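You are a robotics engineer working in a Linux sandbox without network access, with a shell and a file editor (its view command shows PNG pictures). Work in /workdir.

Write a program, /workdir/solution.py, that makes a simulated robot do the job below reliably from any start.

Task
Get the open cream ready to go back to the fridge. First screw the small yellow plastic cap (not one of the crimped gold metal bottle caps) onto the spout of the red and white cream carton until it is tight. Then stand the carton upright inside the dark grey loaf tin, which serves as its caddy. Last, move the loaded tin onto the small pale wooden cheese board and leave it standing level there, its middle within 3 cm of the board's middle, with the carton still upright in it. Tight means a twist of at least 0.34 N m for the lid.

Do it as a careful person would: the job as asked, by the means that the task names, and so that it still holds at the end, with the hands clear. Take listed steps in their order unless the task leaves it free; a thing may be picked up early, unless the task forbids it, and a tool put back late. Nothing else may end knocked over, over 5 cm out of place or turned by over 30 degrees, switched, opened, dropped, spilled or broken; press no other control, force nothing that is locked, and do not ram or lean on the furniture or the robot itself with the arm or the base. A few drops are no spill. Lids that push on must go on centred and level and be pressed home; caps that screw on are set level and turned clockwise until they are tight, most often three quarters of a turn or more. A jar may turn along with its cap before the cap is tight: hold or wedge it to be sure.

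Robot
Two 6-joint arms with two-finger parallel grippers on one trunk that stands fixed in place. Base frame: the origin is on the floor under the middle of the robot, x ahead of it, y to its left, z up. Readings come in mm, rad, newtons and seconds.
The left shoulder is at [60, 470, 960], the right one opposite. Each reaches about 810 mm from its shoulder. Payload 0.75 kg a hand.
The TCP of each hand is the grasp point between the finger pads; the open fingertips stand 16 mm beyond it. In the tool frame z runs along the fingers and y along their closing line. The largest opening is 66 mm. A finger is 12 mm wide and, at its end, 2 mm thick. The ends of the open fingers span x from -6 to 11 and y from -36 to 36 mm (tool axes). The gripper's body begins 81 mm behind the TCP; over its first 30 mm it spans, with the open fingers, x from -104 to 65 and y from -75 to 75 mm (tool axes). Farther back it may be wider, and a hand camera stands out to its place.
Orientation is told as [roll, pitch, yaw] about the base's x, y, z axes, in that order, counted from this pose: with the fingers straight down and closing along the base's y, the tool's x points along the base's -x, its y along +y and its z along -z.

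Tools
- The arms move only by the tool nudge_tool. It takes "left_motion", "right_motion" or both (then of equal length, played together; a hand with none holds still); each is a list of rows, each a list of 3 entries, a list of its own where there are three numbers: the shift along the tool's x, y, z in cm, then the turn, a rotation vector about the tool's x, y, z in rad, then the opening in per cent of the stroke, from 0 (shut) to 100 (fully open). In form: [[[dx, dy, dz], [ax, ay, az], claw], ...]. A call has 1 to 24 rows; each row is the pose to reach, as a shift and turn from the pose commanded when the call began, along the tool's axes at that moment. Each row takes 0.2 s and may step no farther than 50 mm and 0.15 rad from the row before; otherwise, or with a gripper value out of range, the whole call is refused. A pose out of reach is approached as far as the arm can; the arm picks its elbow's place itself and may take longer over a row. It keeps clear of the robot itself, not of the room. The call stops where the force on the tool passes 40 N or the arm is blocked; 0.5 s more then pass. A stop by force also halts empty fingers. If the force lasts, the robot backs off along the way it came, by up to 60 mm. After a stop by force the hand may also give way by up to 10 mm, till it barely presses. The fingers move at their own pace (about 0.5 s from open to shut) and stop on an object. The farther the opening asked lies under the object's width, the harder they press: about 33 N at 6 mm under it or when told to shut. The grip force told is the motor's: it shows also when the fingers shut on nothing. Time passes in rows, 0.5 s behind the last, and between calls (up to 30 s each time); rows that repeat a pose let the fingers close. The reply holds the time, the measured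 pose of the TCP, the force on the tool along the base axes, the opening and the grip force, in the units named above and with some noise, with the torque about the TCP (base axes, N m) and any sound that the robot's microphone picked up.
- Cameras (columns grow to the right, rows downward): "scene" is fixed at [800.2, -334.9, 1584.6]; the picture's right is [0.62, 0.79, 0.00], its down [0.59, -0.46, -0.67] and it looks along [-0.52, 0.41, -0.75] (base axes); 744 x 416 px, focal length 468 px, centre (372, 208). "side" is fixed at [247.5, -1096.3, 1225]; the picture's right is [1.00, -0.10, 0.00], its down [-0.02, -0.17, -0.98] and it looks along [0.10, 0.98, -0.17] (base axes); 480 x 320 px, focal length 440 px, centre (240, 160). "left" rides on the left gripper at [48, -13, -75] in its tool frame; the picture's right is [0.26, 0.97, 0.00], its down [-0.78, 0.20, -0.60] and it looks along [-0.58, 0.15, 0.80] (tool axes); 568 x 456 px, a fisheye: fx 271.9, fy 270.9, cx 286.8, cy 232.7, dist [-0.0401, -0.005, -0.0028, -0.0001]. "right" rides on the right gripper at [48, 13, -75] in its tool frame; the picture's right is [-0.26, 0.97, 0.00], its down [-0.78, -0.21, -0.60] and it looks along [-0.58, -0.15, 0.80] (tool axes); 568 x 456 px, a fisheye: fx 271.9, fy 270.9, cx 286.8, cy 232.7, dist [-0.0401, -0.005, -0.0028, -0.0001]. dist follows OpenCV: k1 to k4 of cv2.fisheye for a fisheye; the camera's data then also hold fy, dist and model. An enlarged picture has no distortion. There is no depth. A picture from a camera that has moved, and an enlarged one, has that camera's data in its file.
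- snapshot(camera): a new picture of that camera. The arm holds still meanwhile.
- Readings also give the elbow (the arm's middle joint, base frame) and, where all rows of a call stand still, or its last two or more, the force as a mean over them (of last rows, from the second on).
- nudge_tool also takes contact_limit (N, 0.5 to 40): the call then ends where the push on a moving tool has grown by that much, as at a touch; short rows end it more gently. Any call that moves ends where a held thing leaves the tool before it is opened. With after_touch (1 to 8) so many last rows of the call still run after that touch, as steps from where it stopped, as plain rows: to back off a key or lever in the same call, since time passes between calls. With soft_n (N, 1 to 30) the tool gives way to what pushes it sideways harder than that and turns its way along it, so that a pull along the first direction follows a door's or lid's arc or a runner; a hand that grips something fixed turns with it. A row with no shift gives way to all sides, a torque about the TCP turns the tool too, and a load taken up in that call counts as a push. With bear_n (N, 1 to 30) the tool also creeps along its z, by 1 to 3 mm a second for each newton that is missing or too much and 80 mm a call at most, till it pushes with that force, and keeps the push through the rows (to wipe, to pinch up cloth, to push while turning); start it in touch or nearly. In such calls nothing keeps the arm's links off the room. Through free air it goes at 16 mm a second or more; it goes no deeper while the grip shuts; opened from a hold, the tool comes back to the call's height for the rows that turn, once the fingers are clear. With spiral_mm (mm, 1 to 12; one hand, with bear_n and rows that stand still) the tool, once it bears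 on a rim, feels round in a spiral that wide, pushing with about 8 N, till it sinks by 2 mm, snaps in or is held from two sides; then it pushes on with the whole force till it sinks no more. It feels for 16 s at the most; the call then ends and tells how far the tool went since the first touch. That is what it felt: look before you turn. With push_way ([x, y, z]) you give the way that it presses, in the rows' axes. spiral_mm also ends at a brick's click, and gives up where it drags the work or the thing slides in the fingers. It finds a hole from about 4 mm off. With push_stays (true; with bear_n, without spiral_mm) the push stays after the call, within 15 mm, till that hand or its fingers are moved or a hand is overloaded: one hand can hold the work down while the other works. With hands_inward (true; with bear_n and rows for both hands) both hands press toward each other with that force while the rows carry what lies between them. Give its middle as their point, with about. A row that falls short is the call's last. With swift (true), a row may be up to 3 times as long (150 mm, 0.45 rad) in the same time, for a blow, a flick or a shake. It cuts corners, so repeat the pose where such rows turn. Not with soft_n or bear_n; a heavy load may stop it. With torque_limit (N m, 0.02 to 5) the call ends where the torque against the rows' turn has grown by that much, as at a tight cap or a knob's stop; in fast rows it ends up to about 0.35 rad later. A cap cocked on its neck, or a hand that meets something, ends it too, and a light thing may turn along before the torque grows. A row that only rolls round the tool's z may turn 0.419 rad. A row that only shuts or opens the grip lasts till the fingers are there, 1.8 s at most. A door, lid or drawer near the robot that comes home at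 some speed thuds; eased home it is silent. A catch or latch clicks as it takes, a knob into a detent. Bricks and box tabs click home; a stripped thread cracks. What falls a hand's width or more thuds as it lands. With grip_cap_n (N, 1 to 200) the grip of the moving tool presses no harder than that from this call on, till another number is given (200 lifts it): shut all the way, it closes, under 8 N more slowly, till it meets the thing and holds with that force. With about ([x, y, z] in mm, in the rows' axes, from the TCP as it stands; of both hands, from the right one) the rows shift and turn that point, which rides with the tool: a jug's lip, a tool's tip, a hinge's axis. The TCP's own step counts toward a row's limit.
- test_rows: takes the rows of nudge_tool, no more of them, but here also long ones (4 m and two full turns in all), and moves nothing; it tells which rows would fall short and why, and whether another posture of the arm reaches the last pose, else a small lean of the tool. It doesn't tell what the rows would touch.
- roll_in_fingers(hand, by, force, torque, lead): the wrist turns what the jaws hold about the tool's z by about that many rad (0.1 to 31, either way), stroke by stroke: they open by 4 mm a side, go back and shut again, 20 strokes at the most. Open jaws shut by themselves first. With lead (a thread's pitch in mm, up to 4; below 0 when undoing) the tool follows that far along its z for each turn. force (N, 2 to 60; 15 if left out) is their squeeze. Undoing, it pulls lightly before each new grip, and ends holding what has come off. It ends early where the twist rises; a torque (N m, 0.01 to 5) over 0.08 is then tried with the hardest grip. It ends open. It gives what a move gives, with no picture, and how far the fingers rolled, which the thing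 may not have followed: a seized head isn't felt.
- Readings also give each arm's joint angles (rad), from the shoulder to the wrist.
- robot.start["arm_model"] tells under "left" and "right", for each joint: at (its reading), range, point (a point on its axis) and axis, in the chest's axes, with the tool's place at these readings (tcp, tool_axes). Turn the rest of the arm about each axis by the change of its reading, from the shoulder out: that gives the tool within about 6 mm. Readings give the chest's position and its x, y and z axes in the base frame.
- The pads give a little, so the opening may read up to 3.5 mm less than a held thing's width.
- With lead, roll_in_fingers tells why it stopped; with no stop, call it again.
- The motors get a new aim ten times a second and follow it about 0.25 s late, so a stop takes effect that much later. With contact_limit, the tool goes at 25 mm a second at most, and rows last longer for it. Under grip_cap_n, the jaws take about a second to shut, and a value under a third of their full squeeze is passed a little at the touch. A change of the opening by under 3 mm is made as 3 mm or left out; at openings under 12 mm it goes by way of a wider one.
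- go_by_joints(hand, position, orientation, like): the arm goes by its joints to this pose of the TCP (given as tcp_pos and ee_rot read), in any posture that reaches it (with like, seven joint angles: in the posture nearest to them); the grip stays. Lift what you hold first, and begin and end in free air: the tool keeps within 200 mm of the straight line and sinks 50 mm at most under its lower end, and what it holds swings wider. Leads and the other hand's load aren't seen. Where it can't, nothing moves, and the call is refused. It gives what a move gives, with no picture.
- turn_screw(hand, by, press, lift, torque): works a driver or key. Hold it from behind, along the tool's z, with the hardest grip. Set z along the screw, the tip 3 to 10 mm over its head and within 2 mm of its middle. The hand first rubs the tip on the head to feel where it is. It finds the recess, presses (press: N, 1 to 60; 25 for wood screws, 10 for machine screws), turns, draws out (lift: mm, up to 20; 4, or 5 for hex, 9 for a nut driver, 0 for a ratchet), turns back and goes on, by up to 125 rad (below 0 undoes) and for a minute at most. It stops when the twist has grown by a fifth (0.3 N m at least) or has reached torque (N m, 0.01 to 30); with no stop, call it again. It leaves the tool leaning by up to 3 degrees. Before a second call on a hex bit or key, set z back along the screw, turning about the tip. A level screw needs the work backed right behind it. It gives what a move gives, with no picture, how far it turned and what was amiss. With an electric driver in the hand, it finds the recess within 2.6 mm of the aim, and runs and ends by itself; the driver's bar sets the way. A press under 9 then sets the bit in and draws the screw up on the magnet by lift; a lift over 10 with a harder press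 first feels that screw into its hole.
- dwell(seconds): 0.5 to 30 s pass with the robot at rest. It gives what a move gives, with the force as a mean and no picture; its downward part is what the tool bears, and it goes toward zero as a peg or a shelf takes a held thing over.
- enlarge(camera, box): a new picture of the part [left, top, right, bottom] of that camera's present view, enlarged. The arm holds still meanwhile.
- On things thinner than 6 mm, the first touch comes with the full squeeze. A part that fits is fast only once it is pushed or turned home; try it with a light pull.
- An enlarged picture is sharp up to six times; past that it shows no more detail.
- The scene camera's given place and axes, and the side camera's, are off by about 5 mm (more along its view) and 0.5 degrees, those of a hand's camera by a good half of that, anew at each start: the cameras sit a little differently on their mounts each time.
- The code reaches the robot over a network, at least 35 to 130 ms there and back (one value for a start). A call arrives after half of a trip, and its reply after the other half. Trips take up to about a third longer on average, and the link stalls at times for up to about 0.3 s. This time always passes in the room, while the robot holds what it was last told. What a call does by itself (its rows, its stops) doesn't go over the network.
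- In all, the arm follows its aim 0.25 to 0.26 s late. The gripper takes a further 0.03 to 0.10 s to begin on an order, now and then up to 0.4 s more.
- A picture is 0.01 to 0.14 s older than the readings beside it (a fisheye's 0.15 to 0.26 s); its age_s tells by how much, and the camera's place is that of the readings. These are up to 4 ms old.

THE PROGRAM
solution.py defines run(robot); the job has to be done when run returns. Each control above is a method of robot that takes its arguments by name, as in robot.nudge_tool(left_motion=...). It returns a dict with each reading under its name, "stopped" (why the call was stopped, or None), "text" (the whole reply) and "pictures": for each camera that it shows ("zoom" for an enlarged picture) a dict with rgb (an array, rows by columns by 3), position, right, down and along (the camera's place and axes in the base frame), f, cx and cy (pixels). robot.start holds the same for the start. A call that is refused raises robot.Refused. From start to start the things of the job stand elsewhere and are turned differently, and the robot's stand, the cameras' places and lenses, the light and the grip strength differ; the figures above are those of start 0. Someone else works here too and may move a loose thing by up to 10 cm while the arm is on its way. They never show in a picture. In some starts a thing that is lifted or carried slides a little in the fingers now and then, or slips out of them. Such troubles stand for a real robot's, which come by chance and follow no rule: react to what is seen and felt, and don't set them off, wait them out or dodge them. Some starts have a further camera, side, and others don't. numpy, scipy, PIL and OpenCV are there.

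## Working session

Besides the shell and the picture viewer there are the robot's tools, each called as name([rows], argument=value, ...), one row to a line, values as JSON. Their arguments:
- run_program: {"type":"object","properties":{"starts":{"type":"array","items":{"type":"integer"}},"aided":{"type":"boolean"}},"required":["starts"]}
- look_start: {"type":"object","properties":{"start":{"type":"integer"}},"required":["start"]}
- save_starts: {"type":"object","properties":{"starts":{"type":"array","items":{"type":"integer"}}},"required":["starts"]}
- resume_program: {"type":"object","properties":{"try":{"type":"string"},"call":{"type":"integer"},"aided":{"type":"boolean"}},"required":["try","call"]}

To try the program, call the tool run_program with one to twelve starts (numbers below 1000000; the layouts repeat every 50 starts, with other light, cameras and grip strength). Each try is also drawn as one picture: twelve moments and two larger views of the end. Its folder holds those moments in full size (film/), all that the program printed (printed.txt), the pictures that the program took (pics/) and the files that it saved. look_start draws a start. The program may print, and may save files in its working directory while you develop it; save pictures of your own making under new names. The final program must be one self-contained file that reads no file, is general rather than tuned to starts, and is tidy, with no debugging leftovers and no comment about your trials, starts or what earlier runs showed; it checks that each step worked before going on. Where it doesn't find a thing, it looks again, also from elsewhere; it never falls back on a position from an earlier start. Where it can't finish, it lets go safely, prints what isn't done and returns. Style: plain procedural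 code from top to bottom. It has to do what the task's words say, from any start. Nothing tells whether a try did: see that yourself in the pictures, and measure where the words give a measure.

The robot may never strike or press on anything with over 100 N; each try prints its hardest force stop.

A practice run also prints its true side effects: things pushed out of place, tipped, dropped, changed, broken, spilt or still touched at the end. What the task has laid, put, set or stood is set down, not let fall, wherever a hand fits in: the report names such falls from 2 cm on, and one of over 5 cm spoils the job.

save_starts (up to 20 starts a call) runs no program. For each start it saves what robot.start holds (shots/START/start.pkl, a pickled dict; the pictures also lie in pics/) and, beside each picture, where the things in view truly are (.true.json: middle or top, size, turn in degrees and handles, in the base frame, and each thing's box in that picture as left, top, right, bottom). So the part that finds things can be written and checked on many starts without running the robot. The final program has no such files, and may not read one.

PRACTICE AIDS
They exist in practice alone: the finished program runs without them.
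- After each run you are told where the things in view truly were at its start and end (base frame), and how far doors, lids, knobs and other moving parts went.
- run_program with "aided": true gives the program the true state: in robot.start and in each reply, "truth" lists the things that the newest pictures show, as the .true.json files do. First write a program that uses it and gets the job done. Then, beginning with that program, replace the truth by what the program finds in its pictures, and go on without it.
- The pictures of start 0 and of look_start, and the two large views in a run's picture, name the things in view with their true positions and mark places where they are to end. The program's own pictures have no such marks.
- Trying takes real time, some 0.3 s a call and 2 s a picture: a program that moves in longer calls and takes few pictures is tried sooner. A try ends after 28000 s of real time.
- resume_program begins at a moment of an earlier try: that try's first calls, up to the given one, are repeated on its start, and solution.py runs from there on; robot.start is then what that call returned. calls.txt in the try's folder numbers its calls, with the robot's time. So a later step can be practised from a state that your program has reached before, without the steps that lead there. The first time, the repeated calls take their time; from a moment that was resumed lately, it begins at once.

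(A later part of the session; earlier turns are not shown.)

```bash
cd /workdir; cat dev/p1_motion.py dev/p2_shapes.py
```

```text
import cv2
import numpy as np
from scipy.linalg import block_diag
from scipy.spatial.transform import Rotation

# Lengths are in mm and angles in rad. A pose is a pair (position, rotation matrix) in the base frame.
UP = np.array([0.0, 0.0, 1.0])
DOWN = np.diag([-1.0, 1.0, -1.0])
ORIGIN = (np.zeros(3), np.eye(3))
TABLE = 860.0
TIP = 16.0
STROKE = 66.0
SHOULDER = {"left": np.array([60.0, 470.0, 960.0]), "right": np.array([60.0, -470.0, 960.0])}
JOINT_LOW = np.array([-3.0, -1.7, 0.42, -2.9, 0.15, -2.98])
JOINT_HIGH = np.array([3.0, 1.17, 3.0, 2.9, 2.15, 2.98])
JOINT_PLAY = np.array([4, 18, 7, 5, 5, 4]) * 1e-3
JOINT_STIFFNESS = np.array([43, 265, 227, 10.4, 37, 10.4]) * 1e3
JOINT_SAG = np.array([0, 9, 0, 0, 2, 0]) * 1e-3

state = {}
arms = {}
things = {}
cameras = {}


class Trouble(Exception):
    """A step did not work out."""


# ---------------------------------------------------------------- geometry

def rot_z(angle):
    c, s = np.cos(angle), np.sin(angle)
    return np.array([[c, -s, 0], [s, c, 0], [0, 0, 1.0]])


def rot_y(angle):
    c, s = np.cos(angle), np.sin(angle)
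    return np.array([[c, 0, s], [0, 1.0, 0], [-s, 0, c]])


def rot_about(vector):
    return cv2.Rodrigues(np.asarray(vector, float))[0]


def rot_vector(R):
    return Rotation.from_matrix(R).as_rotvec()


def wrap(angle, period=2 * np.pi):
    return (angle + period / 2) % period - period / 2


def flat(vector):
    return float(np.hypot(vector[0], vector[1]))


def at_height(p, z):
    return np.array([p[0], p[1], z], float)


def compose(outer, inner):
    return outer[0] + outer[1] @ inner[0], outer[1] @ inner[1]


def relative(frame, pose):
    return frame[1].T @ (pose[0] - frame[0]), frame[1].T @ pose[1]


def placed(pose, points):
    return points @ pose[1].T + pose[0]


def shifted(pose, shift):
    return pose[0] + shift, pose[1]


def yaw_of(pose):
    return np.arctan2(pose[1][1, 0], pose[1][0, 0])


def bearing(hand, p):
    return np.arctan2(p[1] - SHOULDER[hand][1], p[0] - SHOULDER[hand][0])


def pointing(heading, lean=0.0, roll=0.0):
    """Fingers down, leaning toward a heading, then rolled about their own direction."""
    return rot_z(heading) @ rot_y(-lean) @ DOWN @ rot_z(roll)


def forward(hand, q):
    waist = rot_z(q[0])
    forearm = waist @ rot_y(q[1] + q[2])
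    R = forearm @ rot_z(q[3]) @ rot_y(q[4]) @ rot_z(q[5])
    return SHOULDER[hand] + waist @ rot_y(q[1]) @ [60, 0, 300] + 300 * forearm[:, 2] + 200 * R[:, 2], R


def inverse(hand, p, R):
    wrist = p - 200 * R[:, 2] - SHOULDER[hand]
    upper, crook = np.hypot(60, 300), np.arctan2(60, 300)
    bend = np.arccos(np.clip((wrist @ wrist - upper ** 2 - 300 ** 2) / (600 * upper), -1, 1))
    waist = np.arctan2(wrist[1], wrist[0])
    lift = np.arctan2(flat(wrist), wrist[2]) - np.arctan2(300 * np.sin(bend), upper + 300 * np.cos(bend))
    W = (rot_z(waist) @ rot_y(lift + bend)).T @ R
    return np.array([waist, lift - crook, bend + crook, np.arctan2(W[1, 2], W[0, 2]),
                     np.arccos(np.clip(W[2, 2], -1, 1)), np.arctan2(W[2, 1], -W[2, 0])])


def true_pose(hand, q, offsets=None):
    """The hand's real pose at joint readings q: the joints' zero points and the arm's foot are off."""
    offsets = arms[hand]["offsets"] if offsets is None else offsets
    p, R = forward(hand, q + offsets[:6])
    return p + offsets[6:], R


def joints_for(hand, p, R):
    """The joint readings at which the hand really has this pose."""
    offsets = arms[hand]["offsets"]
    return inverse(hand, p - offsets[6:], R) - offsets[:6]


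def slack(q):
    """How far the joints are from their limits and from a straight wrist."""
    return float(min(np.min(q - JOINT_LOW), np.min(JOINT_HIGH - q)))


# ---------------------------------------------------------------- readings

def reading(hand, name):
    return np.array(state["reply"][f"{hand}_{name}"], float)


def read_pose(hand):
    return reading(hand, "tcp_pos"), Rotation.from_euler("xyz", reading(hand, "ee_rot")).as_matrix() @ DOWN


def read_joints(hand):
    return inverse(hand, *read_pose(hand))


def hand_pose(hand):
    return true_pose(hand, read_joints(hand))


def opening(hand):
    return float(reading(hand, "opening"))


# ---------------------------------------------------------------- motion

def nudge(hand, rows, **options):
    """Play rows of (shift in mm, turn) with the hand's present grip order; tell why they stopped."""
    motion = [[[float(v) / 10 for v in shift], [float(v) for v in turn], arms[hand]["claw"]] for shift, turn in rows]
    state["reply"] = state["robot"].nudge_tool(**{f"{hand}_motion": motion}, **options)
    return state["reply"]["stopped"]


def resting_aim(hand, q, weight):
    """The aim that holds the joints at q against the arm's own weight and a load's, in N."""
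    return q - JOINT_SAG + weight * jacobian(hand, q)[2] / JOINT_STIFFNESS


def forget_aim(hand):
    """The commanded pose is no longer known: guess it from the reading."""
    arms[hand]["aim"] = resting_aim(hand, read_joints(hand), arms[hand]["weight"])
    arms[hand]["doubt"] = (3 * JOINT_PLAY) ** 2
    arms[hand]["way"] = np.zeros(6)


def grip(hand, width, **options):
    arms[hand]["claw"] = float(np.clip(100 * width / STROKE, 0, 100))
    nudge(hand, [(np.zeros(3), np.zeros(3))], **options)
    return opening(hand)


def leg(hand, start, end, pace, leeway):
    """Joint readings along a straight leg, turning whichever way the wrist allows; None if there is none.

    Joints that would pass their limits by less than the leeway stay at them."""
    (p0, R0), (p1, R1) = start, end
    quat = Rotation.from_matrix(R1 @ R0.T).as_quat()
    twist = wrap(2 * np.arctan2(quat[2], quat[3]))
    swing = rot_vector(rot_z(-twist) @ R1 @ R0.T)
    q0 = joints_for(hand, p0, R0)
    for turn in (twist, twist - 2 * np.pi * np.sign(twist)):
        rows = max(np.linalg.norm(p1 - p0) / pace, np.hypot(turn, np.linalg.norm(swing)) / min(0.125, pace / 200))
        count = int(np.ceil(rows)) + 1
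        speed = np.minimum(1.0, 0.5 * np.minimum(np.arange(count), np.arange(count)[::-1]) + 0.5)
        path = np.array([joints_for(hand, p0 + t * (p1 - p0), rot_z(t * turn) @ rot_about(t * swing) @ R0)
                         for t in np.cumsum(speed) / speed.sum()])
        if slack(path) > min(0.0, slack(q0) - 0.02) - leeway and np.abs(np.diff(np.vstack([q0, path]), axis=0)).max() < 0.9:
            return list(np.clip(path, np.minimum(JOINT_LOW, q0), np.maximum(JOINT_HIGH, q0)))
    return None


def plan(hand, start, poses, pace, leeway=0.0):
    path = []
    for end in poses:
        part = leg(hand, start, end, pace, leeway)
        if part is None:
            return None
        path += part
        start = end
    return path


def play(hand, aims, **options):
    """Command the joints through these aims, in as many calls as it takes."""
    arm = arms[hand]
    steps, last = [], arm["aim"]
    for q in aims:
        for count in range(1, 30):
            part = [last + (q - last) * k / count for k in range(count + 1)]
            poses = [forward(hand, a) for a in part]
            if all(np.linalg.norm(a[0] - b[0]) < 49 and np.linalg.norm(rot_vector(a[1].T @ b[1])) < 0.147
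                   for a, b in zip(poses, poses[1:])):
                break
        steps += part[1:]
        last = q
    while steps:
        p0, R0 = forward(hand, arm["aim"])
        count = 1
        while count < min(24, len(steps)) and np.linalg.norm(rot_vector(R0.T @ forward(hand, steps[count])[1])) < 2.8:
            count += 1
        part, steps = steps[:count], steps[count:]
        poses = [forward(hand, q) for q in part]
        stopped = nudge(hand, [(R0.T @ (p - p0), rot_vector(R0.T @ R)) for p, R in poses], **options)
        arm["aim"] = part[-1]
        p, R = read_pose(hand)
        if not stopped and (np.linalg.norm(p - poses[-1][0]) > 60 or np.linalg.norm(rot_vector(R.T @ poses[-1][1])) > 0.25):
            stopped = "the arm did not follow"
        if stopped:
            forget_aim(hand)
            return stopped
    return None


def move(hand, *poses, pace=35.0, width=None, weight=None, free=True, ease=True):
    """Go through real poses on straight legs, changing over to bear a new weight (N) on the way.

    Each joint's aim leads by its friction and is eased at the end. In free air, what is missed corrects later aims."""
    arm = arms[hand]
    path = plan(hand, hand_pose(hand), poses, pace) or plan(hand, hand_pose(hand), poses, pace, 0.15)
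    if path is None:
        raise Trouble(f"the {hand} hand cannot reach {np.round(poses[-1][0])}")
    if width is not None:
        arm["claw"] = float(np.clip(100 * width / STROKE, 0, 100))
    first = last = read_joints(hand)
    weights = np.linspace(arm["weight"], arm["weight"] if weight is None else weight, len(path) + 1)[1:]
    way, aims = arm["way"], []
    for q, borne in zip(path, weights):
        moving = np.abs(q - last) > 1e-3
        way, last = np.where(moving, np.sign(q - last), way), np.where(moving, q, last)
        aims.append(resting_aim(hand, q, borne) + way * JOINT_PLAY)
    arm["way"], arm["weight"] = 0 * way if ease else way, weights[-1]
    stopped = play(hand, aims + [aims[-1], aims[-1] + (arm["way"] - way) * JOINT_PLAY])
    if free and not stopped:
        noise = (0.6 * JOINT_PLAY) ** 2 * np.where(np.abs(path[-1] - first) > JOINT_PLAY, 0.2, 1.0)
        arm["doubt"] = arm["doubt"] + 0.002 ** 2
        gain = arm["doubt"] / (arm["doubt"] + noise)
        arm["aim"] = arm["aim"] + gain * (read_joints(hand) - path[-1])
        arm["doubt"] = arm["doubt"] * (1 - gain)
    return stopped


def twist(hand, angle, step=0.14, **options):
    """Roll the wrist alone; positive is clockwise for fingers that point down."""
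    count = int(np.ceil(abs(angle) / step))
    return play(hand, [arms[hand]["aim"] + np.eye(6)[5] * angle * min(k + 1, count) / count for k in range(count + 2)], **options)


def jacobian(hand, q):
    return np.column_stack([(forward(hand, q + 1e-4 * e)[0] - forward(hand, q)[0]) / 1e-4 for e in np.eye(6)])


def sink(hand, depth):
    """Lower the aim by the shoulder alone; what the hand cannot follow presses with about 1 N a millimetre."""
    arm, shoulder = arms[hand], np.eye(6)[1]
    start = arm["aim"] + (1 - arm["way"]) * JOINT_PLAY * shoulder
    arm["way"] = np.maximum(arm["way"], 2 * shoulder - 1)
    change, rows = shoulder * depth / flat(hand_pose(hand)[0] - SHOULDER[hand]), int(abs(depth) / 2) + 1
    return play(hand, [start + change * min(k + 1, rows) / rows for k in range(rows + 1)])


def line_up(hand, shift):
    """Shift the TCP sideways by the wrist alone, always coming from the same side so that its friction repeats."""
    arm, wrist, p = arms[hand], np.array([0, 0, 0, 1, 1, 0]), hand_pose(hand)[0] + shift
    for _ in range(3):
        goal = arm["aim"] + (1 - arm["way"]) * JOINT_PLAY * wrist
        goal[3:5] += np.linalg.solve(jacobian(hand, read_joints(hand))[:2, 3:5], (p - hand_pose(hand)[0])[:2])
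        arm["way"] = np.maximum(arm["way"], 2 * wrist - 1)
        play(hand, [goal - back * JOINT_PLAY * wrist for back in (3.2, 3.2, 3.2, 1.2, 0.6, 0.0, 0.0)])
        say('    line up', (hand_pose(hand)[0] - p) @ rot_z(bearing(hand, p)))
        if flat(p - hand_pose(hand)[0]) < 0.5:
            break


# ---------------------------------------------------------------- shapes of the hand and of the things

def block(xs, ys, zs):
    """Points all over a box."""
    axes = [np.linspace(a, b, int(np.ceil((b - a) / 16)) + 1) for a, b in (xs, ys, zs)]
    points = np.stack(np.meshgrid(*axes), -1).reshape(-1, 3)
    return points[np.any((points == points.min(0)) | (points == points.max(0)), axis=1)]


HAND_BOXES = [((-22, 22), (-75, 75), (-98, -70)), ((-38, 30), (-36, 36), (-98, -85)), ((40, 62), (-25, 25), (-92, -70)),
              ((-38, 30), (-28, 28), (-220, -98))]
HAND_PARTS = [block(*box) for box in HAND_BOXES] + [block((-22, 22), (-22, 22), (-13, 13)) @ rot_y(0.44).T + [-90, 0, -118]]
HAND_BODY = np.vstack(HAND_PARTS)
FINGER = np.array([[x, y, z] for z, left, right, thick in ((16, -3, 9, 3), (6, -6, 11, 7), (-4, -9, 13, 11), (-14, -12, 15, 15),
                                                           (-28, -18, 20, 21), (-42, -25, 28, 26), (-56, -25, 25, 26))
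                   for x in (left, (left + right) / 2, right) for y in ((16 - z) * 0.08, thick)])
CARTON_HALF, CARTON_TOP, SPOUT_TOP = 27.0, 120.3, 132.2
CAP_RADIUS, CAP_HEIGHT = 13.5, 10.5
TIN_HALF, TIN_HEIGHT, TIN_FLOOR, TIN_SLOPE = np.array([125.0, 65.0]), 70.0, 4.0, 0.29
BOARD_HALF, BOARD_HEIGHT = np.array([100.0, 65.0]), 25.0
SIZE = {"cap": (CAP_RADIUS, CAP_RADIUS, CAP_HEIGHT), "carton": (28.5, 28.5, CARTON_TOP + 1),
        "tin": (*TIN_HALF, TIN_HEIGHT), "board": (*BOARD_HALF, BOARD_HEIGHT)}
BOXES = {name: [((-a, a), (-b, b), (0, top))] for name, (a, b, top) in SIZE.items()}
BOXES["carton"].append(((-14, 14), (-14, 14), (0, SPOUT_TOP + 3)))
BOXES["hand"] = HAND_BOXES + [((-115, -65), (-22, 22), (-140, -97)), ((-25, 28), (-58, 58), (-70, -25)),
                              ((-14, 16), (-46, 46), (-25, TIP))]


def finger_points(width):
    finger = FINGER + [0, width / 2, 0]
    return np.vstack([finger, finger * [1, -1, 1]])


def thing_points(name):
    points = np.vstack([block(*box) for box in BOXES[name]])
    if name == "cap":
        return np.vstack([circle_edge(CAP_RADIUS + 0.5, z, ANY)[:, :3] for z in (0, CAP_HEIGHT)])
    if name == "tin":
        points[:, :2] *= 1 - TIN_SLOPE * (TIN_HEIGHT - points[:, 2:]) / TIN_HALF
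    return points


# ---------------------------------------------------------------- outlines of things
# An outline has one row per point: position, direction of the edge, outward direction, and the kind of edge.

ANY, RED_ENDS, RED_BEGINS, BRIGHTENS, DARKENS, YELLOW_ENDS, GREY_ENDS = range(7)


def circle_edge(radius, z, kind, count=32):
    angle = (np.arange(count) + 0.5) * 2 * np.pi / count
    out = np.column_stack([np.cos(angle), np.sin(angle), 0 * angle])
    return np.column_stack([out * radius + z * UP, np.cross(UP, out), out, np.full(count, kind)])


def straight_edge(a, b, out, kind, count):
    a, b = np.array(a, float), np.array(b, float)
    rest = np.concatenate([(b - a) / np.linalg.norm(b - a), out, [kind]])
    return np.hstack([a + (b - a) * (np.arange(count)[:, None] + 0.5) / count, np.tile(rest, (count, 1))])


def box_edge(a, b, z, kind, along, across, corner):
    ends = [straight_edge([s * a, corner - b, z], [s * a, b - corner, z], [s, 0, 0], kind, across) for s in (1, -1)]
    sides = [straight_edge([corner - a, s * b, z], [a - corner, s * b, z], [0, s, 0], kind, along) for s in (1, -1)]
    return np.vstack(ends + sides)


def facing(edge, eye, upward=0.0):
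    toward = eye - edge[:, :3]
    toward /= np.linalg.norm(toward, axis=1)[:, None]
    return np.sum(toward * edge[:, 6:9], axis=1) + upward * toward[:, 2]


def cap_outline(eye):
    top, foot = circle_edge(12.8, 9.9, YELLOW_ENDS), circle_edge(CAP_RADIUS, 0.8, YELLOW_ENDS)
    return np.vstack([top[facing(top, eye) < 0], foot[facing(foot, eye) > 0]])


def cap_side_outline(eye):
    """The cap as seen from close by and nearly level with it."""
    top, foot = circle_edge(12.6, CAP_HEIGHT - 0.2, YELLOW_ENDS), circle_edge(CAP_RADIUS, 0.3, YELLOW_ENDS, 64)
    parts = [top[facing(top, eye) < 0], foot[facing(foot, eye) > 0]]
    for side in (1, -1):
        out = rot_z(np.arctan2(eye[1], eye[0]) + side * np.arccos(CAP_RADIUS / flat(eye)))[:, 0]
        parts.append(straight_edge(13.2 * out + 2 * UP, 13.2 * out + 8.5 * UP, out, YELLOW_ENDS, 8))
    return np.vstack(parts)


def carton_body(eye):
    top = box_edge(27.6, 27.6, CARTON_TOP, RED_ENDS, 12, 12, 2)
    foot = box_edge(CARTON_HALF, CARTON_HALF, 0, ANY, 8, 8, 2)
    parts = [top, foot[facing(foot, eye) > 0.1]]
    for sx in (1, -1):
        for sy in (1, -1):
            if max(sx * eye[0], sy * eye[1]) > CARTON_HALF + 12:
                x, y = sx * CARTON_HALF, sy * CARTON_HALF
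                parts.append(straight_edge([x, y, 4], [x, y, 110], [0.7 * sx, 0.7 * sy, 0], ANY, 14))
    return np.vstack(parts)


def flange_edge(eye, radius, z):
    """The part of the spout's flange that a cylinder of this radius and top leaves in view."""
    flange = circle_edge(16.45, 121.9, RED_BEGINS)
    sight = flange[:, :3] + (eye - flange[:, :3]) * (z - 121.9) / (eye[2] - 121.9)
    return flange[(np.hypot(sight[:, 0], sight[:, 1]) > radius + 1.5) & (facing(flange, eye) > -0.6) | (facing(flange, eye) > 0)]


def open_carton_outline(eye):
    return np.vstack([carton_body(eye), flange_edge(eye, 11.0, SPOUT_TOP),
                      circle_edge(11.0, SPOUT_TOP, DARKENS, 24), circle_edge(9.2, SPOUT_TOP, BRIGHTENS, 24)])


def carton_outline(eye):
    """What shows of the carton with or without its cap."""
    return np.vstack([carton_body(eye), flange_edge(eye, CAP_RADIUS, SPOUT_TOP + 1.2)])


def closed_carton_outline(eye):
    top = circle_edge(12.8, SPOUT_TOP + 1.2, YELLOW_ENDS)
    return np.vstack([carton_outline(eye), top[facing(top, eye) < 0]])


def tin_outline(eye):
    outer = box_edge(*TIN_HALF, 68.7, ANY, 24, 12, 14)
    outer[:, 9] = np.where(facing(outer, eye, -0.35) < 0, GREY_ENDS, ANY)
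    return np.vstack([outer, box_edge(117, 57, TIN_HEIGHT, ANY, 24, 12, 10)])


def board_outline(eye):
    upper, lower = box_edge(*BOARD_HALF, 20, ANY, 18, 12, 6), box_edge(*BOARD_HALF, 5, ANY, 18, 12, 6)
    return np.vstack([box_edge(95, 60, BOARD_HEIGHT, DARKENS, 18, 12, 4),
                      upper[facing(upper, eye, 1.0) > 0.3], lower[facing(lower, eye) > 0.2]])


def finger_outline(eye):
    parts = []
    for s in (1, -1):
        parts += [straight_edge([0, s * 32.65, TIP], [7, s * 32.65, TIP], [0, -0.3 * s, 1], BRIGHTENS, 6),
                  straight_edge([-1.6, s * 32.75, 14], [-19.9, s * 37.6, -38], [-1, -0.3 * s, 0], BRIGHTENS, 24),
                  straight_edge([8.85, s * 36.1, 13], [16, s * 50.85, -22], [0.5, s, 0], BRIGHTENS, 14)]
    return np.vstack(parts)
```

```bash
cd /workdir; cat dev/p3_see.py dev/p4_find.py
```

```text
# ---------------------------------------------------------------- cameras

def make_view(picture):
    """A picture with its lens and its camera's pose; hidden pixels are NaN in 'image'."""
    u, _, v = np.linalg.svd(np.column_stack([picture["right"], picture["down"], picture["along"]]))
    return {"rgb": picture["rgb"], "image": cv2.GaussianBlur(picture["rgb"].astype(np.float32), (0, 0), 0.7),
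            "pose": (np.array(picture["position"], float), u @ v),
            "focal": np.array([picture["f"], picture.get("fy", picture["f"])]),
            "centre": np.array([picture["cx"], picture["cy"]]),
            "dist": picture["dist"] if picture.get("model") == "fisheye" else None}


def to_pixels(view, points):
    """Pixels of points given in the camera's own axes."""
    if view["dist"] is None:
        scale = 1 / np.maximum(points[..., 2], 1e-3)
    else:
        radius = np.hypot(points[..., 0], points[..., 1]) + 1e-9
        angle = np.arctan2(radius, points[..., 2])
        a2, k = np.minimum(angle ** 2, 2.2), view["dist"]
        scale = angle * (1 + a2 * (k[0] + a2 * (k[1] + a2 * (k[2] + a2 * k[3])))) / radius
    return view["centre"] + view["focal"] * points[..., :2] * scale[..., None]


def eye_pose(view, change=0.0):
    """The camera's real pose, as far as the errors of its arm or its stand are known."""
    offsets = view["owner"]["offsets"] + change
    if "hand" in view:
        return compose(true_pose(view["hand"], view["joints"], offsets), view["owner"]["mount"])
    return view["pose"][0] + offsets[:3], rot_about(offsets[3:]) @ view["pose"][1]


def project(view, points):
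    p, R = eye_pose(view)
    return to_pixels(view, (np.asarray(points, float) - p) @ R)


def hide(view, points, rim=2):
    """Blank out what lies behind a convex body."""
    mask = np.zeros(view["rgb"].shape[:2], np.uint8)
    pixels = np.round(np.clip(project(view, points), -3000, 3000)).astype(np.int32)
    cv2.fillConvexPoly(mask, cv2.convexHull(pixels), 1)
    view["image"][cv2.dilate(mask, np.ones((2 * rim + 1, 2 * rim + 1), np.uint8)) > 0] = np.nan


def hide_load(view, hand):
    for name, held in arms[hand]["held"].items():
        hide(view, placed(compose(hand_pose(hand), held), thing_points(name)), 3)


def hand_view(hand, picture=None):
    """A picture of the hand's camera with the fingers blanked out."""
    view = make_view(picture or state["robot"].snapshot(camera=hand)["pictures"][hand])
    view.update(owner=arms[hand], hand=hand, joints=read_joints(hand))
    rows, columns = np.indices(view["rgb"].shape[:2])
    view["image"][(np.hypot(columns - view["centre"][0], rows - view["centre"][1]) > 272) | (rows > 408)] = np.nan
    tip = np.array([[-2, -0.5, 16], [8.5, -0.5, 16], [8.5, 2.7, 16], [12.5, 10.5, -4], [16.5, 19, -23], [-11, 2, -12],
                    [-20, 4.5, -38], [-28, 6.5, -60], [22, 3.5, -28], [19, 24, -32]])
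    root = np.array([[17, 17, -24], [22, 3.5, -28], [30, 4, -38], [29, 30, -42], [30, 4, -55], [-20, 4.5, -38],
                     [-28, 6.5, -60], [0, 40, -60], [28, 60, -62]])
    for side in (1, -1):
        for part in (tip, root):
            hide(view, placed(hand_pose(hand), (part + [0, opening(hand) / 2, 0]) * [1, side, 1]))
    return view


def room_view(camera, picture=None):
    """A picture of a fixed camera with the arms blanked out."""
    view = make_view(picture or state["robot"].snapshot(camera=camera)["pictures"][camera])
    view["owner"] = cameras[camera]
    ball = block((-32, 32), (-32, 32), (-32, 32))
    for hand in arms:
        p, R = tool = hand_pose(hand)
        joints = [SHOULDER[hand], reading(hand, "elbow"), p - 200 * R[:, 2]]
        for a, b in zip(joints, joints[1:]):
            hide(view, np.vstack([a + ball, b + ball]))
        for part in HAND_PARTS + np.split(finger_points(opening(hand)), 2):
            hide(view, placed(tool, part))
        hide_load(view, hand)
    return view


# ---------------------------------------------------------------- fitting outlines to pictures

def edge_peaks(image, pixels, normals, kinds, reach):
    """The four best edges of the right kind along each normal: offsets, strengths, and which points are in view."""
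    step = max(0.5, reach / 20)
    offsets = np.arange(-reach - 2 * step, reach + 2.5 * step, step)
    grid = pixels[:, None] + offsets[None, :, None] * normals[:, None]
    along = normals[:, None, ::-1] * [-1, 1]
    colour = 12 + sum(cv2.remap(image, (grid + side * along).astype(np.float32), None, cv2.INTER_LINEAR,
                                borderValue=(np.nan,) * 3) for side in (-1.2, 0, 1.2)) / 3
    r, g, b = np.moveaxis(np.log(colour), 2, 0)
    cues = np.array([np.log(colour.sum(2)), r - g, r - b, 2 * g - r - b])
    light, red, warm, yellow = (cues[..., 2:] - cues[..., :-2]) / min(1.0, step)
    response = np.choose(kinds.astype(int)[:, None], [np.sqrt(light ** 2 + 2 * red ** 2 + 2 * warm ** 2), -red, red,
                                                      light, -light, -yellow, 2 * warm + 0.3 * np.abs(light)])
    response = np.maximum(response, 0)
    before, here, after = response[:, :-2], response[:, 1:-1], response[:, 2:]
    peaks = np.where((here > before) & (here >= after), here, 0)
    best = np.argsort(-peaks, axis=1)[:, :4]
    a, strength, c = (np.nan_to_num(np.take_along_axis(m, best, 1)) for m in (before, peaks, after))
    where = offsets[2:-2][best] + step * np.clip(0.5 * (a - c) / (a - 2 * strength + c - 1e-9), -0.5, 0.5)
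    weight = strength ** 2 / (strength ** 2 + 0.07 ** 2) * np.sqrt(strength / (strength[:, :1] + 1e-9))
    return where, weight, np.isfinite(here[:, here.shape[1] // 2])


def agreement(edge, match, seen):
    """How well an outline met edges, lengthwise or crosswise, whichever is worse; less if little of it is in view."""
    weights = seen * (1 - edge[:, 3:5].T ** 2)
    overall = match[seen].sum() / max(seen.sum(), 1)
    return float(np.min((weights @ match + 3 * overall) / (weights.sum(1) + 3)) * min(1.0, seen.mean() / 0.4))


def fit_outlines(view, outlines, place, size, tries=150):
    """Find the parameters (unit normal beforehand) at which the outlines lie on the picture's edges.

    place(x) gives each outline's pose in the camera's axes. Returns x, its covariance and each outline's score."""
    x, unit, reach = np.zeros(size), np.eye(size), None
    for _ in range(4):
        poses = place(x)
        edges = [outline(-R.T @ p) for outline, (p, R) in zip(outlines, poses)]

        def pixels_at(poses, column=None):
            return to_pixels(view, np.vstack([(e[:, :3] + (0.1 * e[:, column:column + 3] if column else 0)) @ R.T + p
                                              for e, (p, R) in zip(edges, poses)]))

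        pixels = pixels_at(poses)
        normals = (pixels_at(poses, 3) - pixels)[:, ::-1] * [1, -1]
        normals /= np.linalg.norm(normals, axis=1)[:, None] + 1e-12
        normals *= np.where(np.sum(normals * (pixels_at(poses, 6) - pixels), axis=1) < 0, -1, 1)[:, None]
        J = np.column_stack([100 * np.sum(normals * (pixels_at(place(x + 0.01 * e)) - pixels), axis=1) for e in unit])
        reach = max(3.0, reach / 2.7) if reach else float(np.clip(2.5 * np.percentile(np.linalg.norm(J, axis=1), 70), 6, 48))
        where, weight, seen = edge_peaks(view["image"], pixels, normals, np.concatenate([e[:, 9] for e in edges]), reach)
        steps = np.random.default_rng(0).normal(size=(tries, size))
        steps[0], tries = 0, 1
        for blur in np.geomspace(reach / 3, max(0.6, reach / 12), 8):
            miss = where - (steps @ J.T)[..., None]
            match = weight * np.exp(-0.5 * (miss / blur) ** 2)
            total = match.sum(2)
            stiffness = total / (total + 0.3) / (2 * blur) ** 2
            information = (J.T * stiffness[:, None]) @ J + unit
            pull = (stiffness * (match * miss).sum(2) / (total + 1e-9)) @ J - x - steps
            steps = steps + np.linalg.solve(information, pull[..., None])[..., 0]
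        best = np.argmax(match.max(2).sum(1) - np.sum((x + steps) ** 2, axis=1))
        x = x + steps[best]
    cuts = np.cumsum([len(e) for e in edges])[:-1]
    scores = [agreement(*part) for part in zip(edges, np.split(match[best].max(1), cuts), np.split(seen, cuts))]
    return x, np.linalg.inv(information[best]), scores


def calibrate_mount(hand, picture):
    """Find where the camera really sits on the hand from the open fingers in its picture."""
    view = make_view(picture)
    view["image"] += 60
    p, R = relative(read_pose(hand), view["pose"])

    def mount(x):
        return p + R @ (x[:3] * [2.0, 2.0, 4.5]), rot_about(0.004 * x[3:]) @ R

    x, _, [score] = fit_outlines(view, [finger_outline], lambda x: [relative(mount(x), ORIGIN)], 6)
    if score > arms[hand]["mount_score"]:
        arms[hand].update(mount=mount(x), mount_score=score)


def measure_load(view):
    """Find how the load really sits between the fingers of the hand that took this picture; return the fit's score."""
    arm = view["owner"]
    name, held = arm["load"], arm["held"]
    spread = np.array({"cap": [2.0, 0.5, 2.5, 0.0, 0.0, 0.0], "carton": [4.0, 1.5, 4.0, 0.02, 0.05, 0.02],
                       "tin": [4.0, 2.0, 4.0, 0.05, 0.06, 0.02]}[name])

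    def slid(x, pose):
        return compose((spread[:3] * x[:3], rot_about(spread[3:] * x[3:])), pose)

    def outline(eye):
        riders = {other: relative(held[name], pose) for other, pose in held.items() if other != name}
        return unhidden({"cap": cap_outline, "carton": carton_outline, "tin": tin_outline}[name](eye), ORIGIN, eye, riders)

    x, _, [score] = fit_outlines(view, [outline], lambda x: [relative(arm["mount"], slid(x, held[name]))], 6)
    if score > IN_HAND[name]:
        arm["held"] = {other: slid(x, pose) for other, pose in held.items()}
    return score


# ---------------------------------------------------------------- one joint estimate of the errors and the things' poses

def unhidden(edge, pose, eye, others):
    """Mark the points of an outline that lie behind other things, so that they are left out."""
    points, eye = placed(pose, edge[:, :3]), placed(pose, eye)
    blocked = np.zeros(len(edge), bool)
    for name, other in others.items():
        a, b, top = SIZE[name]
        rise = np.maximum(other[0][2] + top - points[:, 2], 0) / np.maximum(eye[2] - points[:, 2], 1)
        ray = (points + np.linspace(0, 1, 7)[:, None, None] * rise[:, None] * (eye - points) - other[0]) @ other[1]
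        taper = TIN_SLOPE * np.maximum(top - 8 - ray[..., 2], 0) * (name == "tin")
        within = (np.abs(ray[..., 0]) < a - taper) & (np.abs(ray[..., 1]) < b - taper)
        blocked |= (within != within[0]).any(0) | within[0] & (ray[0, :, 2] < 2)
    edge = edge.copy()
    edge[blocked, :3] += 1e5 * UP
    return edge


def moved_by(pose, change):
    return pose[0] + [change[0], change[1], 0.0], rot_z(change[2]) @ pose[1]


def standing():
    """The poses of the things that are known and in no hand."""
    return {name: thing["pose"] for name, thing in things.items()
            if thing["pose"] is not None and name not in (*arms["left"]["held"], *arms["right"]["held"])}


def pose_of(name):
    for hand, arm in arms.items():
        if name in arm["held"]:
            return compose(hand_pose(hand), arm["held"][name])
    return things[name]["pose"]


def board_covered():
    board, tin = pose_of("board"), pose_of("tin")
    return bool(board and tin and np.all(np.abs(relative(board, tin)[0][:2]) < [170, 105]))


def inside(p, name):
    return bool(np.all(np.abs((p - things[name]["pose"][0]) @ things[name]["pose"][1])[:2] < SIZE[name][:2]))


def level_at(name, p):
    """The height of what a thing at this place stands on."""
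    if name in ("cap", "carton") and "tin" in standing() and inside(p, "tin"):
        return things["tin"]["pose"][0][2] + TIN_FLOOR
    return TABLE + BOARD_HEIGHT * (name != "board" and "board" in standing() and inside(p, "board"))


def tie(covariance, name, owner, link, spread, turn):
    """From now on a thing's errors are those that it takes from an arm or camera by this link, and some of its own."""
    slots = things[name]["slots"]
    covariance[slots] = link @ covariance[owner["slots"]]
    covariance[:, slots] = covariance[:, owner["slots"]] @ link.T
    covariance[slots, slots] += np.array([spread, spread, turn]) ** 2


def link_of(pose_for, size):
    """How a pose's place and turn on the table follow the errors of an arm or camera."""
    p, R = pose_for(np.zeros(size))
    poses = [pose_for(1e-4 * e) for e in np.eye(size)]
    return np.array([[q[0] - p[0], q[1] - p[1], yaw_of((q, S @ R.T))] for q, S in poses]).T / 1e-4


def sight_link(view, name, pose):
    top = shifted(pose, SIZE[name][2] * UP)
    seen = relative(eye_pose(view), top)

    def pose_for(change):
        eye = eye_pose(view, change)
        p, R = compose(eye, seen)
        return eye[0] + (p - eye[0]) * (top[0][2] - eye[0][2]) / (p[2] - eye[0][2]), R

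    return link_of(pose_for, len(view["owner"]["slots"]))


def measure(view, names, guesses=None):
    """Fit things near their known poses, or near fresh guesses, together with the errors of the camera's pose."""
    owner, guesses = view["owner"], guesses or {}
    covariance = state["covariance"].copy()
    covariance[owner["slots"], owner["slots"]] += owner["drift"] ** 2
    for name in names:
        covariance[things[name]["slots"], things[name]["slots"]] += np.array([0.8, 0.8, 0.008]) ** 2
        if name in guesses:
            tie(covariance, name, owner, sight_link(view, name, guesses[name]), 7.0, 0.07)
    slots = np.concatenate([owner["slots"]] + [things[name]["slots"] for name in names])
    root, count = np.linalg.cholesky(covariance[np.ix_(slots, slots)]), len(owner["slots"])
    poses = [guesses.get(name, things[name]["pose"]) for name in names]

    def place(x):
        change = root @ x
        eye = eye_pose(view, change[:count])
        return [relative(eye, moved_by(pose, own)) for pose, own in zip(poses, change[count:].reshape(-1, 3))]

    def outline(name, pose):
        others = {other: at for other, at in standing().items() if other != name and other in ("carton", "tin")}
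        return lambda eye: unhidden(things[name]["outline"](eye), pose, eye, others)

    x, spread, scores = fit_outlines(view, [outline(*item) for item in zip(names, poses)], place, len(slots))
    gain = covariance[:, slots] @ np.linalg.inv(root).T
    return {"guesses": guesses, "change": gain @ x, "covariance": covariance - gain @ (np.eye(len(x)) - spread) @ gain.T,
            "score": dict(zip(names, scores))}


def accept(result):
    state["covariance"] = result["covariance"]
    for owner in [*arms.values(), *cameras.values()]:
        owner["offsets"] = owner["offsets"] + result["change"][owner["slots"]]
    for name, thing in things.items():
        pose = result["guesses"].get(name, thing["pose"])
        thing["pose"] = pose and moved_by(pose, result["change"][thing["slots"]])


def arm_covariance(hand):
    """Beforehand the joints' zero points may be off by degrees, but the TCP by little while the fingers point down."""
    covariance = np.diag(np.append(np.radians([1.3, 1.3, 1.3, 3.0, 2.4, 3.0]), [6.0, 6.0, 5.0]) ** 2)
    q = inverse(hand, at_height(0.3 * SHOULDER[hand], 980) + [340, 0, 0], DOWN)
    J = np.hstack([jacobian(hand, q), np.eye(3)])
    return covariance - covariance @ J.T @ np.linalg.solve(J @ covariance @ J.T + 6.0 ** 2 * np.eye(3), J @ covariance)


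def set_up(robot):
    state.update(robot=robot, reply=robot.start, cap="off")
    blocks = []

    def slots(covariance):
        blocks.append(covariance)
        return sum(len(block) for block in blocks[:-1]) + np.arange(len(covariance))

    for hand in SHOULDER:
        picture = robot.start["pictures"][hand]
        arms[hand] = {"claw": 100.0, "load": None, "held": {}, "weight": 0.0, "offsets": np.zeros(9), "slots": slots(arm_covariance(hand)),
                      "drift": np.array([0.001, 0.001, 0.001, 0.003, 0.003, 0.003, 1.2, 1.2, 1.2]),
                      "mount": relative(read_pose(hand), make_view(picture)["pose"]), "mount_score": 0.5}
        forget_aim(hand)
        calibrate_mount(hand, picture)
    for camera in ("scene", "side"):
        if camera in robot.start["pictures"]:
            along = make_view(robot.start["pictures"][camera])["pose"][1][:, 2]
            cameras[camera] = {"offsets": np.zeros(6), "drift": np.array([1.0, 1.0, 1.0, 0.0, 0.0, 0.0]), "slots": slots(
                block_diag(5.0 ** 2 * np.eye(3) + 9.0 ** 2 * np.outer(along, along), 0.009 ** 2 * np.eye(3)))}
    for name, outline in (("cap", cap_outline), ("carton", open_carton_outline), ("tin", tin_outline), ("board", board_outline)):
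        things[name] = {"outline": outline, "pose": None, "slots": slots(np.eye(3))}
    state["covariance"] = block_diag(*blocks)


# ---------------------------------------------------------------- searching a picture for a thing

FOUND = {"cap": 0.55, "carton": 0.35, "tin": 0.5, "board": 0.48}
IN_HAND = {"cap": 0.3, "carton": 0.28, "tin": 0.28}
STILL_THERE = {"cap": 0.5, "carton": 0.3, "tin": 0.45, "board": 0.42}
CELL = 2.5
GRID = np.stack(np.meshgrid(np.arange(200, 800, CELL), np.arange(-520, 520, CELL), indexing="ij"), -1)


def colour_cues(image):
    r, g, b = np.moveaxis(np.log(image + 12), -1, 0)
    return {"red": r - g, "grey": b - r, "yellow": 2 * g - r - b, "light": np.log(image.sum(-1) + 36)}


def slopes(cue, soft):
    """The cue's gradient, with all strong edges counting alike."""
    smooth = cv2.GaussianBlur(cue, (7, 7), 1.0)
    gradient = np.nan_to_num(np.array(np.gradient(smooth)))
    return gradient / np.sqrt(np.sum(gradient ** 2, axis=0) + soft ** 2)


def stamp(points, values):
    """A small image with these values at these points around its middle."""
    half = int(np.abs(points[:, :2]).max() / CELL) + 4
    kernel = np.zeros((2 * half + 1, 2 * half + 1), np.float32)
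    np.add.at(kernel, tuple(np.round(points[:, :2] / CELL + half).astype(int).T), values / len(points))
    return cv2.GaussianBlur(kernel, (0, 0), 0.7)


def candidates(view, name, level, count):
    """Poses at which the rim of the thing's top and its colour match the picture, seen from above."""
    colour, soft, top, rim, turns = {
        "cap": ("yellow", 0.05, 8.0, circle_edge(CAP_RADIUS, 0, ANY), [0.0]),
        "carton": ("red", 0.05, CARTON_TOP, np.vstack([box_edge(27.6, 27.6, 0, ANY, 14, 14, 2), circle_edge(16.5, 0, ANY, 40)
                                                       * [1, 1, 1, 1, 1, 1, -1, -1, 1, 1]]), np.arange(0, 90, 7.5)),
        "tin": ("grey", 0.02, TIN_HEIGHT - 1, box_edge(*TIN_HALF, 0, ANY, 80, 40, 10), np.arange(0, 180, 4.5)),
        "board": ("yellow", 0.012, BOARD_HEIGHT - 3, box_edge(*(BOARD_HALF - 2), 0, ANY, 70, 45, 4), np.arange(0, 180, 4.5))}[name]
    pixels = project(view, np.dstack([GRID, np.full(GRID.shape[:2], level + top)])).astype(np.float32)
    cue = colour_cues(cv2.remap(view["image"], pixels, None, cv2.INTER_LINEAR, borderValue=(np.nan,) * 3))[colour]
    gradient = slopes(cue, soft).astype(np.float32)
    scores = []
    for turn in np.radians(turns):
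        points, out = rim[:, :3] @ rot_z(turn).T, rim[:, 6:9] @ rot_z(turn).T
        scores.append(-sum(cv2.filter2D(gradient[k], -1, stamp(points, out[:, k]), borderType=cv2.BORDER_CONSTANT) for k in (0, 1)))
    best, turn = np.max(scores, axis=0), np.radians(turns)[np.argmax(scores, axis=0)]
    best[(GRID[..., 0] < 290) | (GRID[..., 0] > 720) | (np.abs(GRID[..., 1]) > 440)] = -1
    found = []
    for _ in range(count):
        cell = np.unravel_index(np.argmax(best), best.shape)
        found.append((float(best[cell]), (at_height(GRID[cell], level), rot_z(turn[cell]))))
        best[np.linalg.norm(GRID - GRID[cell], axis=2) < 15] = -1
    return found


def colour_of(view, name, pose, size):
    """Median colour cues on a ring about the middle of the thing's top; size 1 is its rim."""
    a, b, top = SIZE[name]
    pixels = project(view, placed(pose, box_edge(size * a, size * b, top, ANY, 12, 12, 0)[:, :3])).astype(np.float32)
    colours = cv2.remap(view["image"], pixels[None], None, cv2.INTER_LINEAR, borderValue=(np.nan,) * 3)[0]
    colours = colours[np.isfinite(colours[:, 0])]
    return colour_cues(np.median(colours, axis=0) if len(colours) > 4 else np.full(3, np.nan))


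def has_its_colour(view, name, pose):
    cues = colour_of(view, name, pose, 0.8 if name == "carton" else 0.55)
    if name == "cap":
        return cues["red"] > -0.07 and cues["yellow"] > 0.1
    if name == "carton":
        return cues["red"] > 0.2
    if name == "tin":
        return cues["grey"] > -0.5 and cues["yellow"] < 0.1
    return cues["yellow"] > 0.08


def search(view, name):
    """Look all over a picture for a thing; tell whether it was found."""
    best, found = 0.0, None
    for level in [TABLE] + [TABLE + BOARD_HEIGHT] * (name != "board" and things[name]["pose"] is not None):
        for match, (p, R) in candidates(view, name, level, 4):
            pose = (at_height(p, level_at(name, p)), R)
            if match > 0.25 and abs(pose[0][2] - level) < 6 and has_its_colour(view, name, pose):
                result = measure(view, [name], {name: pose})
                if result["score"][name] > FOUND[name] and match + 2 * result["score"][name] > best:
                    best, found = match + 2 * result["score"][name], result
    if found:
        accept(found)
    return found is not None


def see(view, wanted, also=()):
    """Measure things in a picture where they are expected, and search it for the wanted ones that are not there."""
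    names = [name for name in (*wanted, *also) if name in standing() and not (name == "board" and board_covered())]
    while names:
        result = measure(view, names)
        for name in [name for name in wanted if name in names]:
            freer = measure(view, names, {**result["guesses"], name: things[name]["pose"]})
            if freer["score"][name] > max(result["score"][name] + 0.05, FOUND[name]):
                result = freer
        good = [name for name in names if result["score"][name] > STILL_THERE[name]]
        if good == names:
            accept(result)
            break
        names = good
    return [name for name in wanted if name in names or name == "board" and board_covered() or search(view, name)]
```

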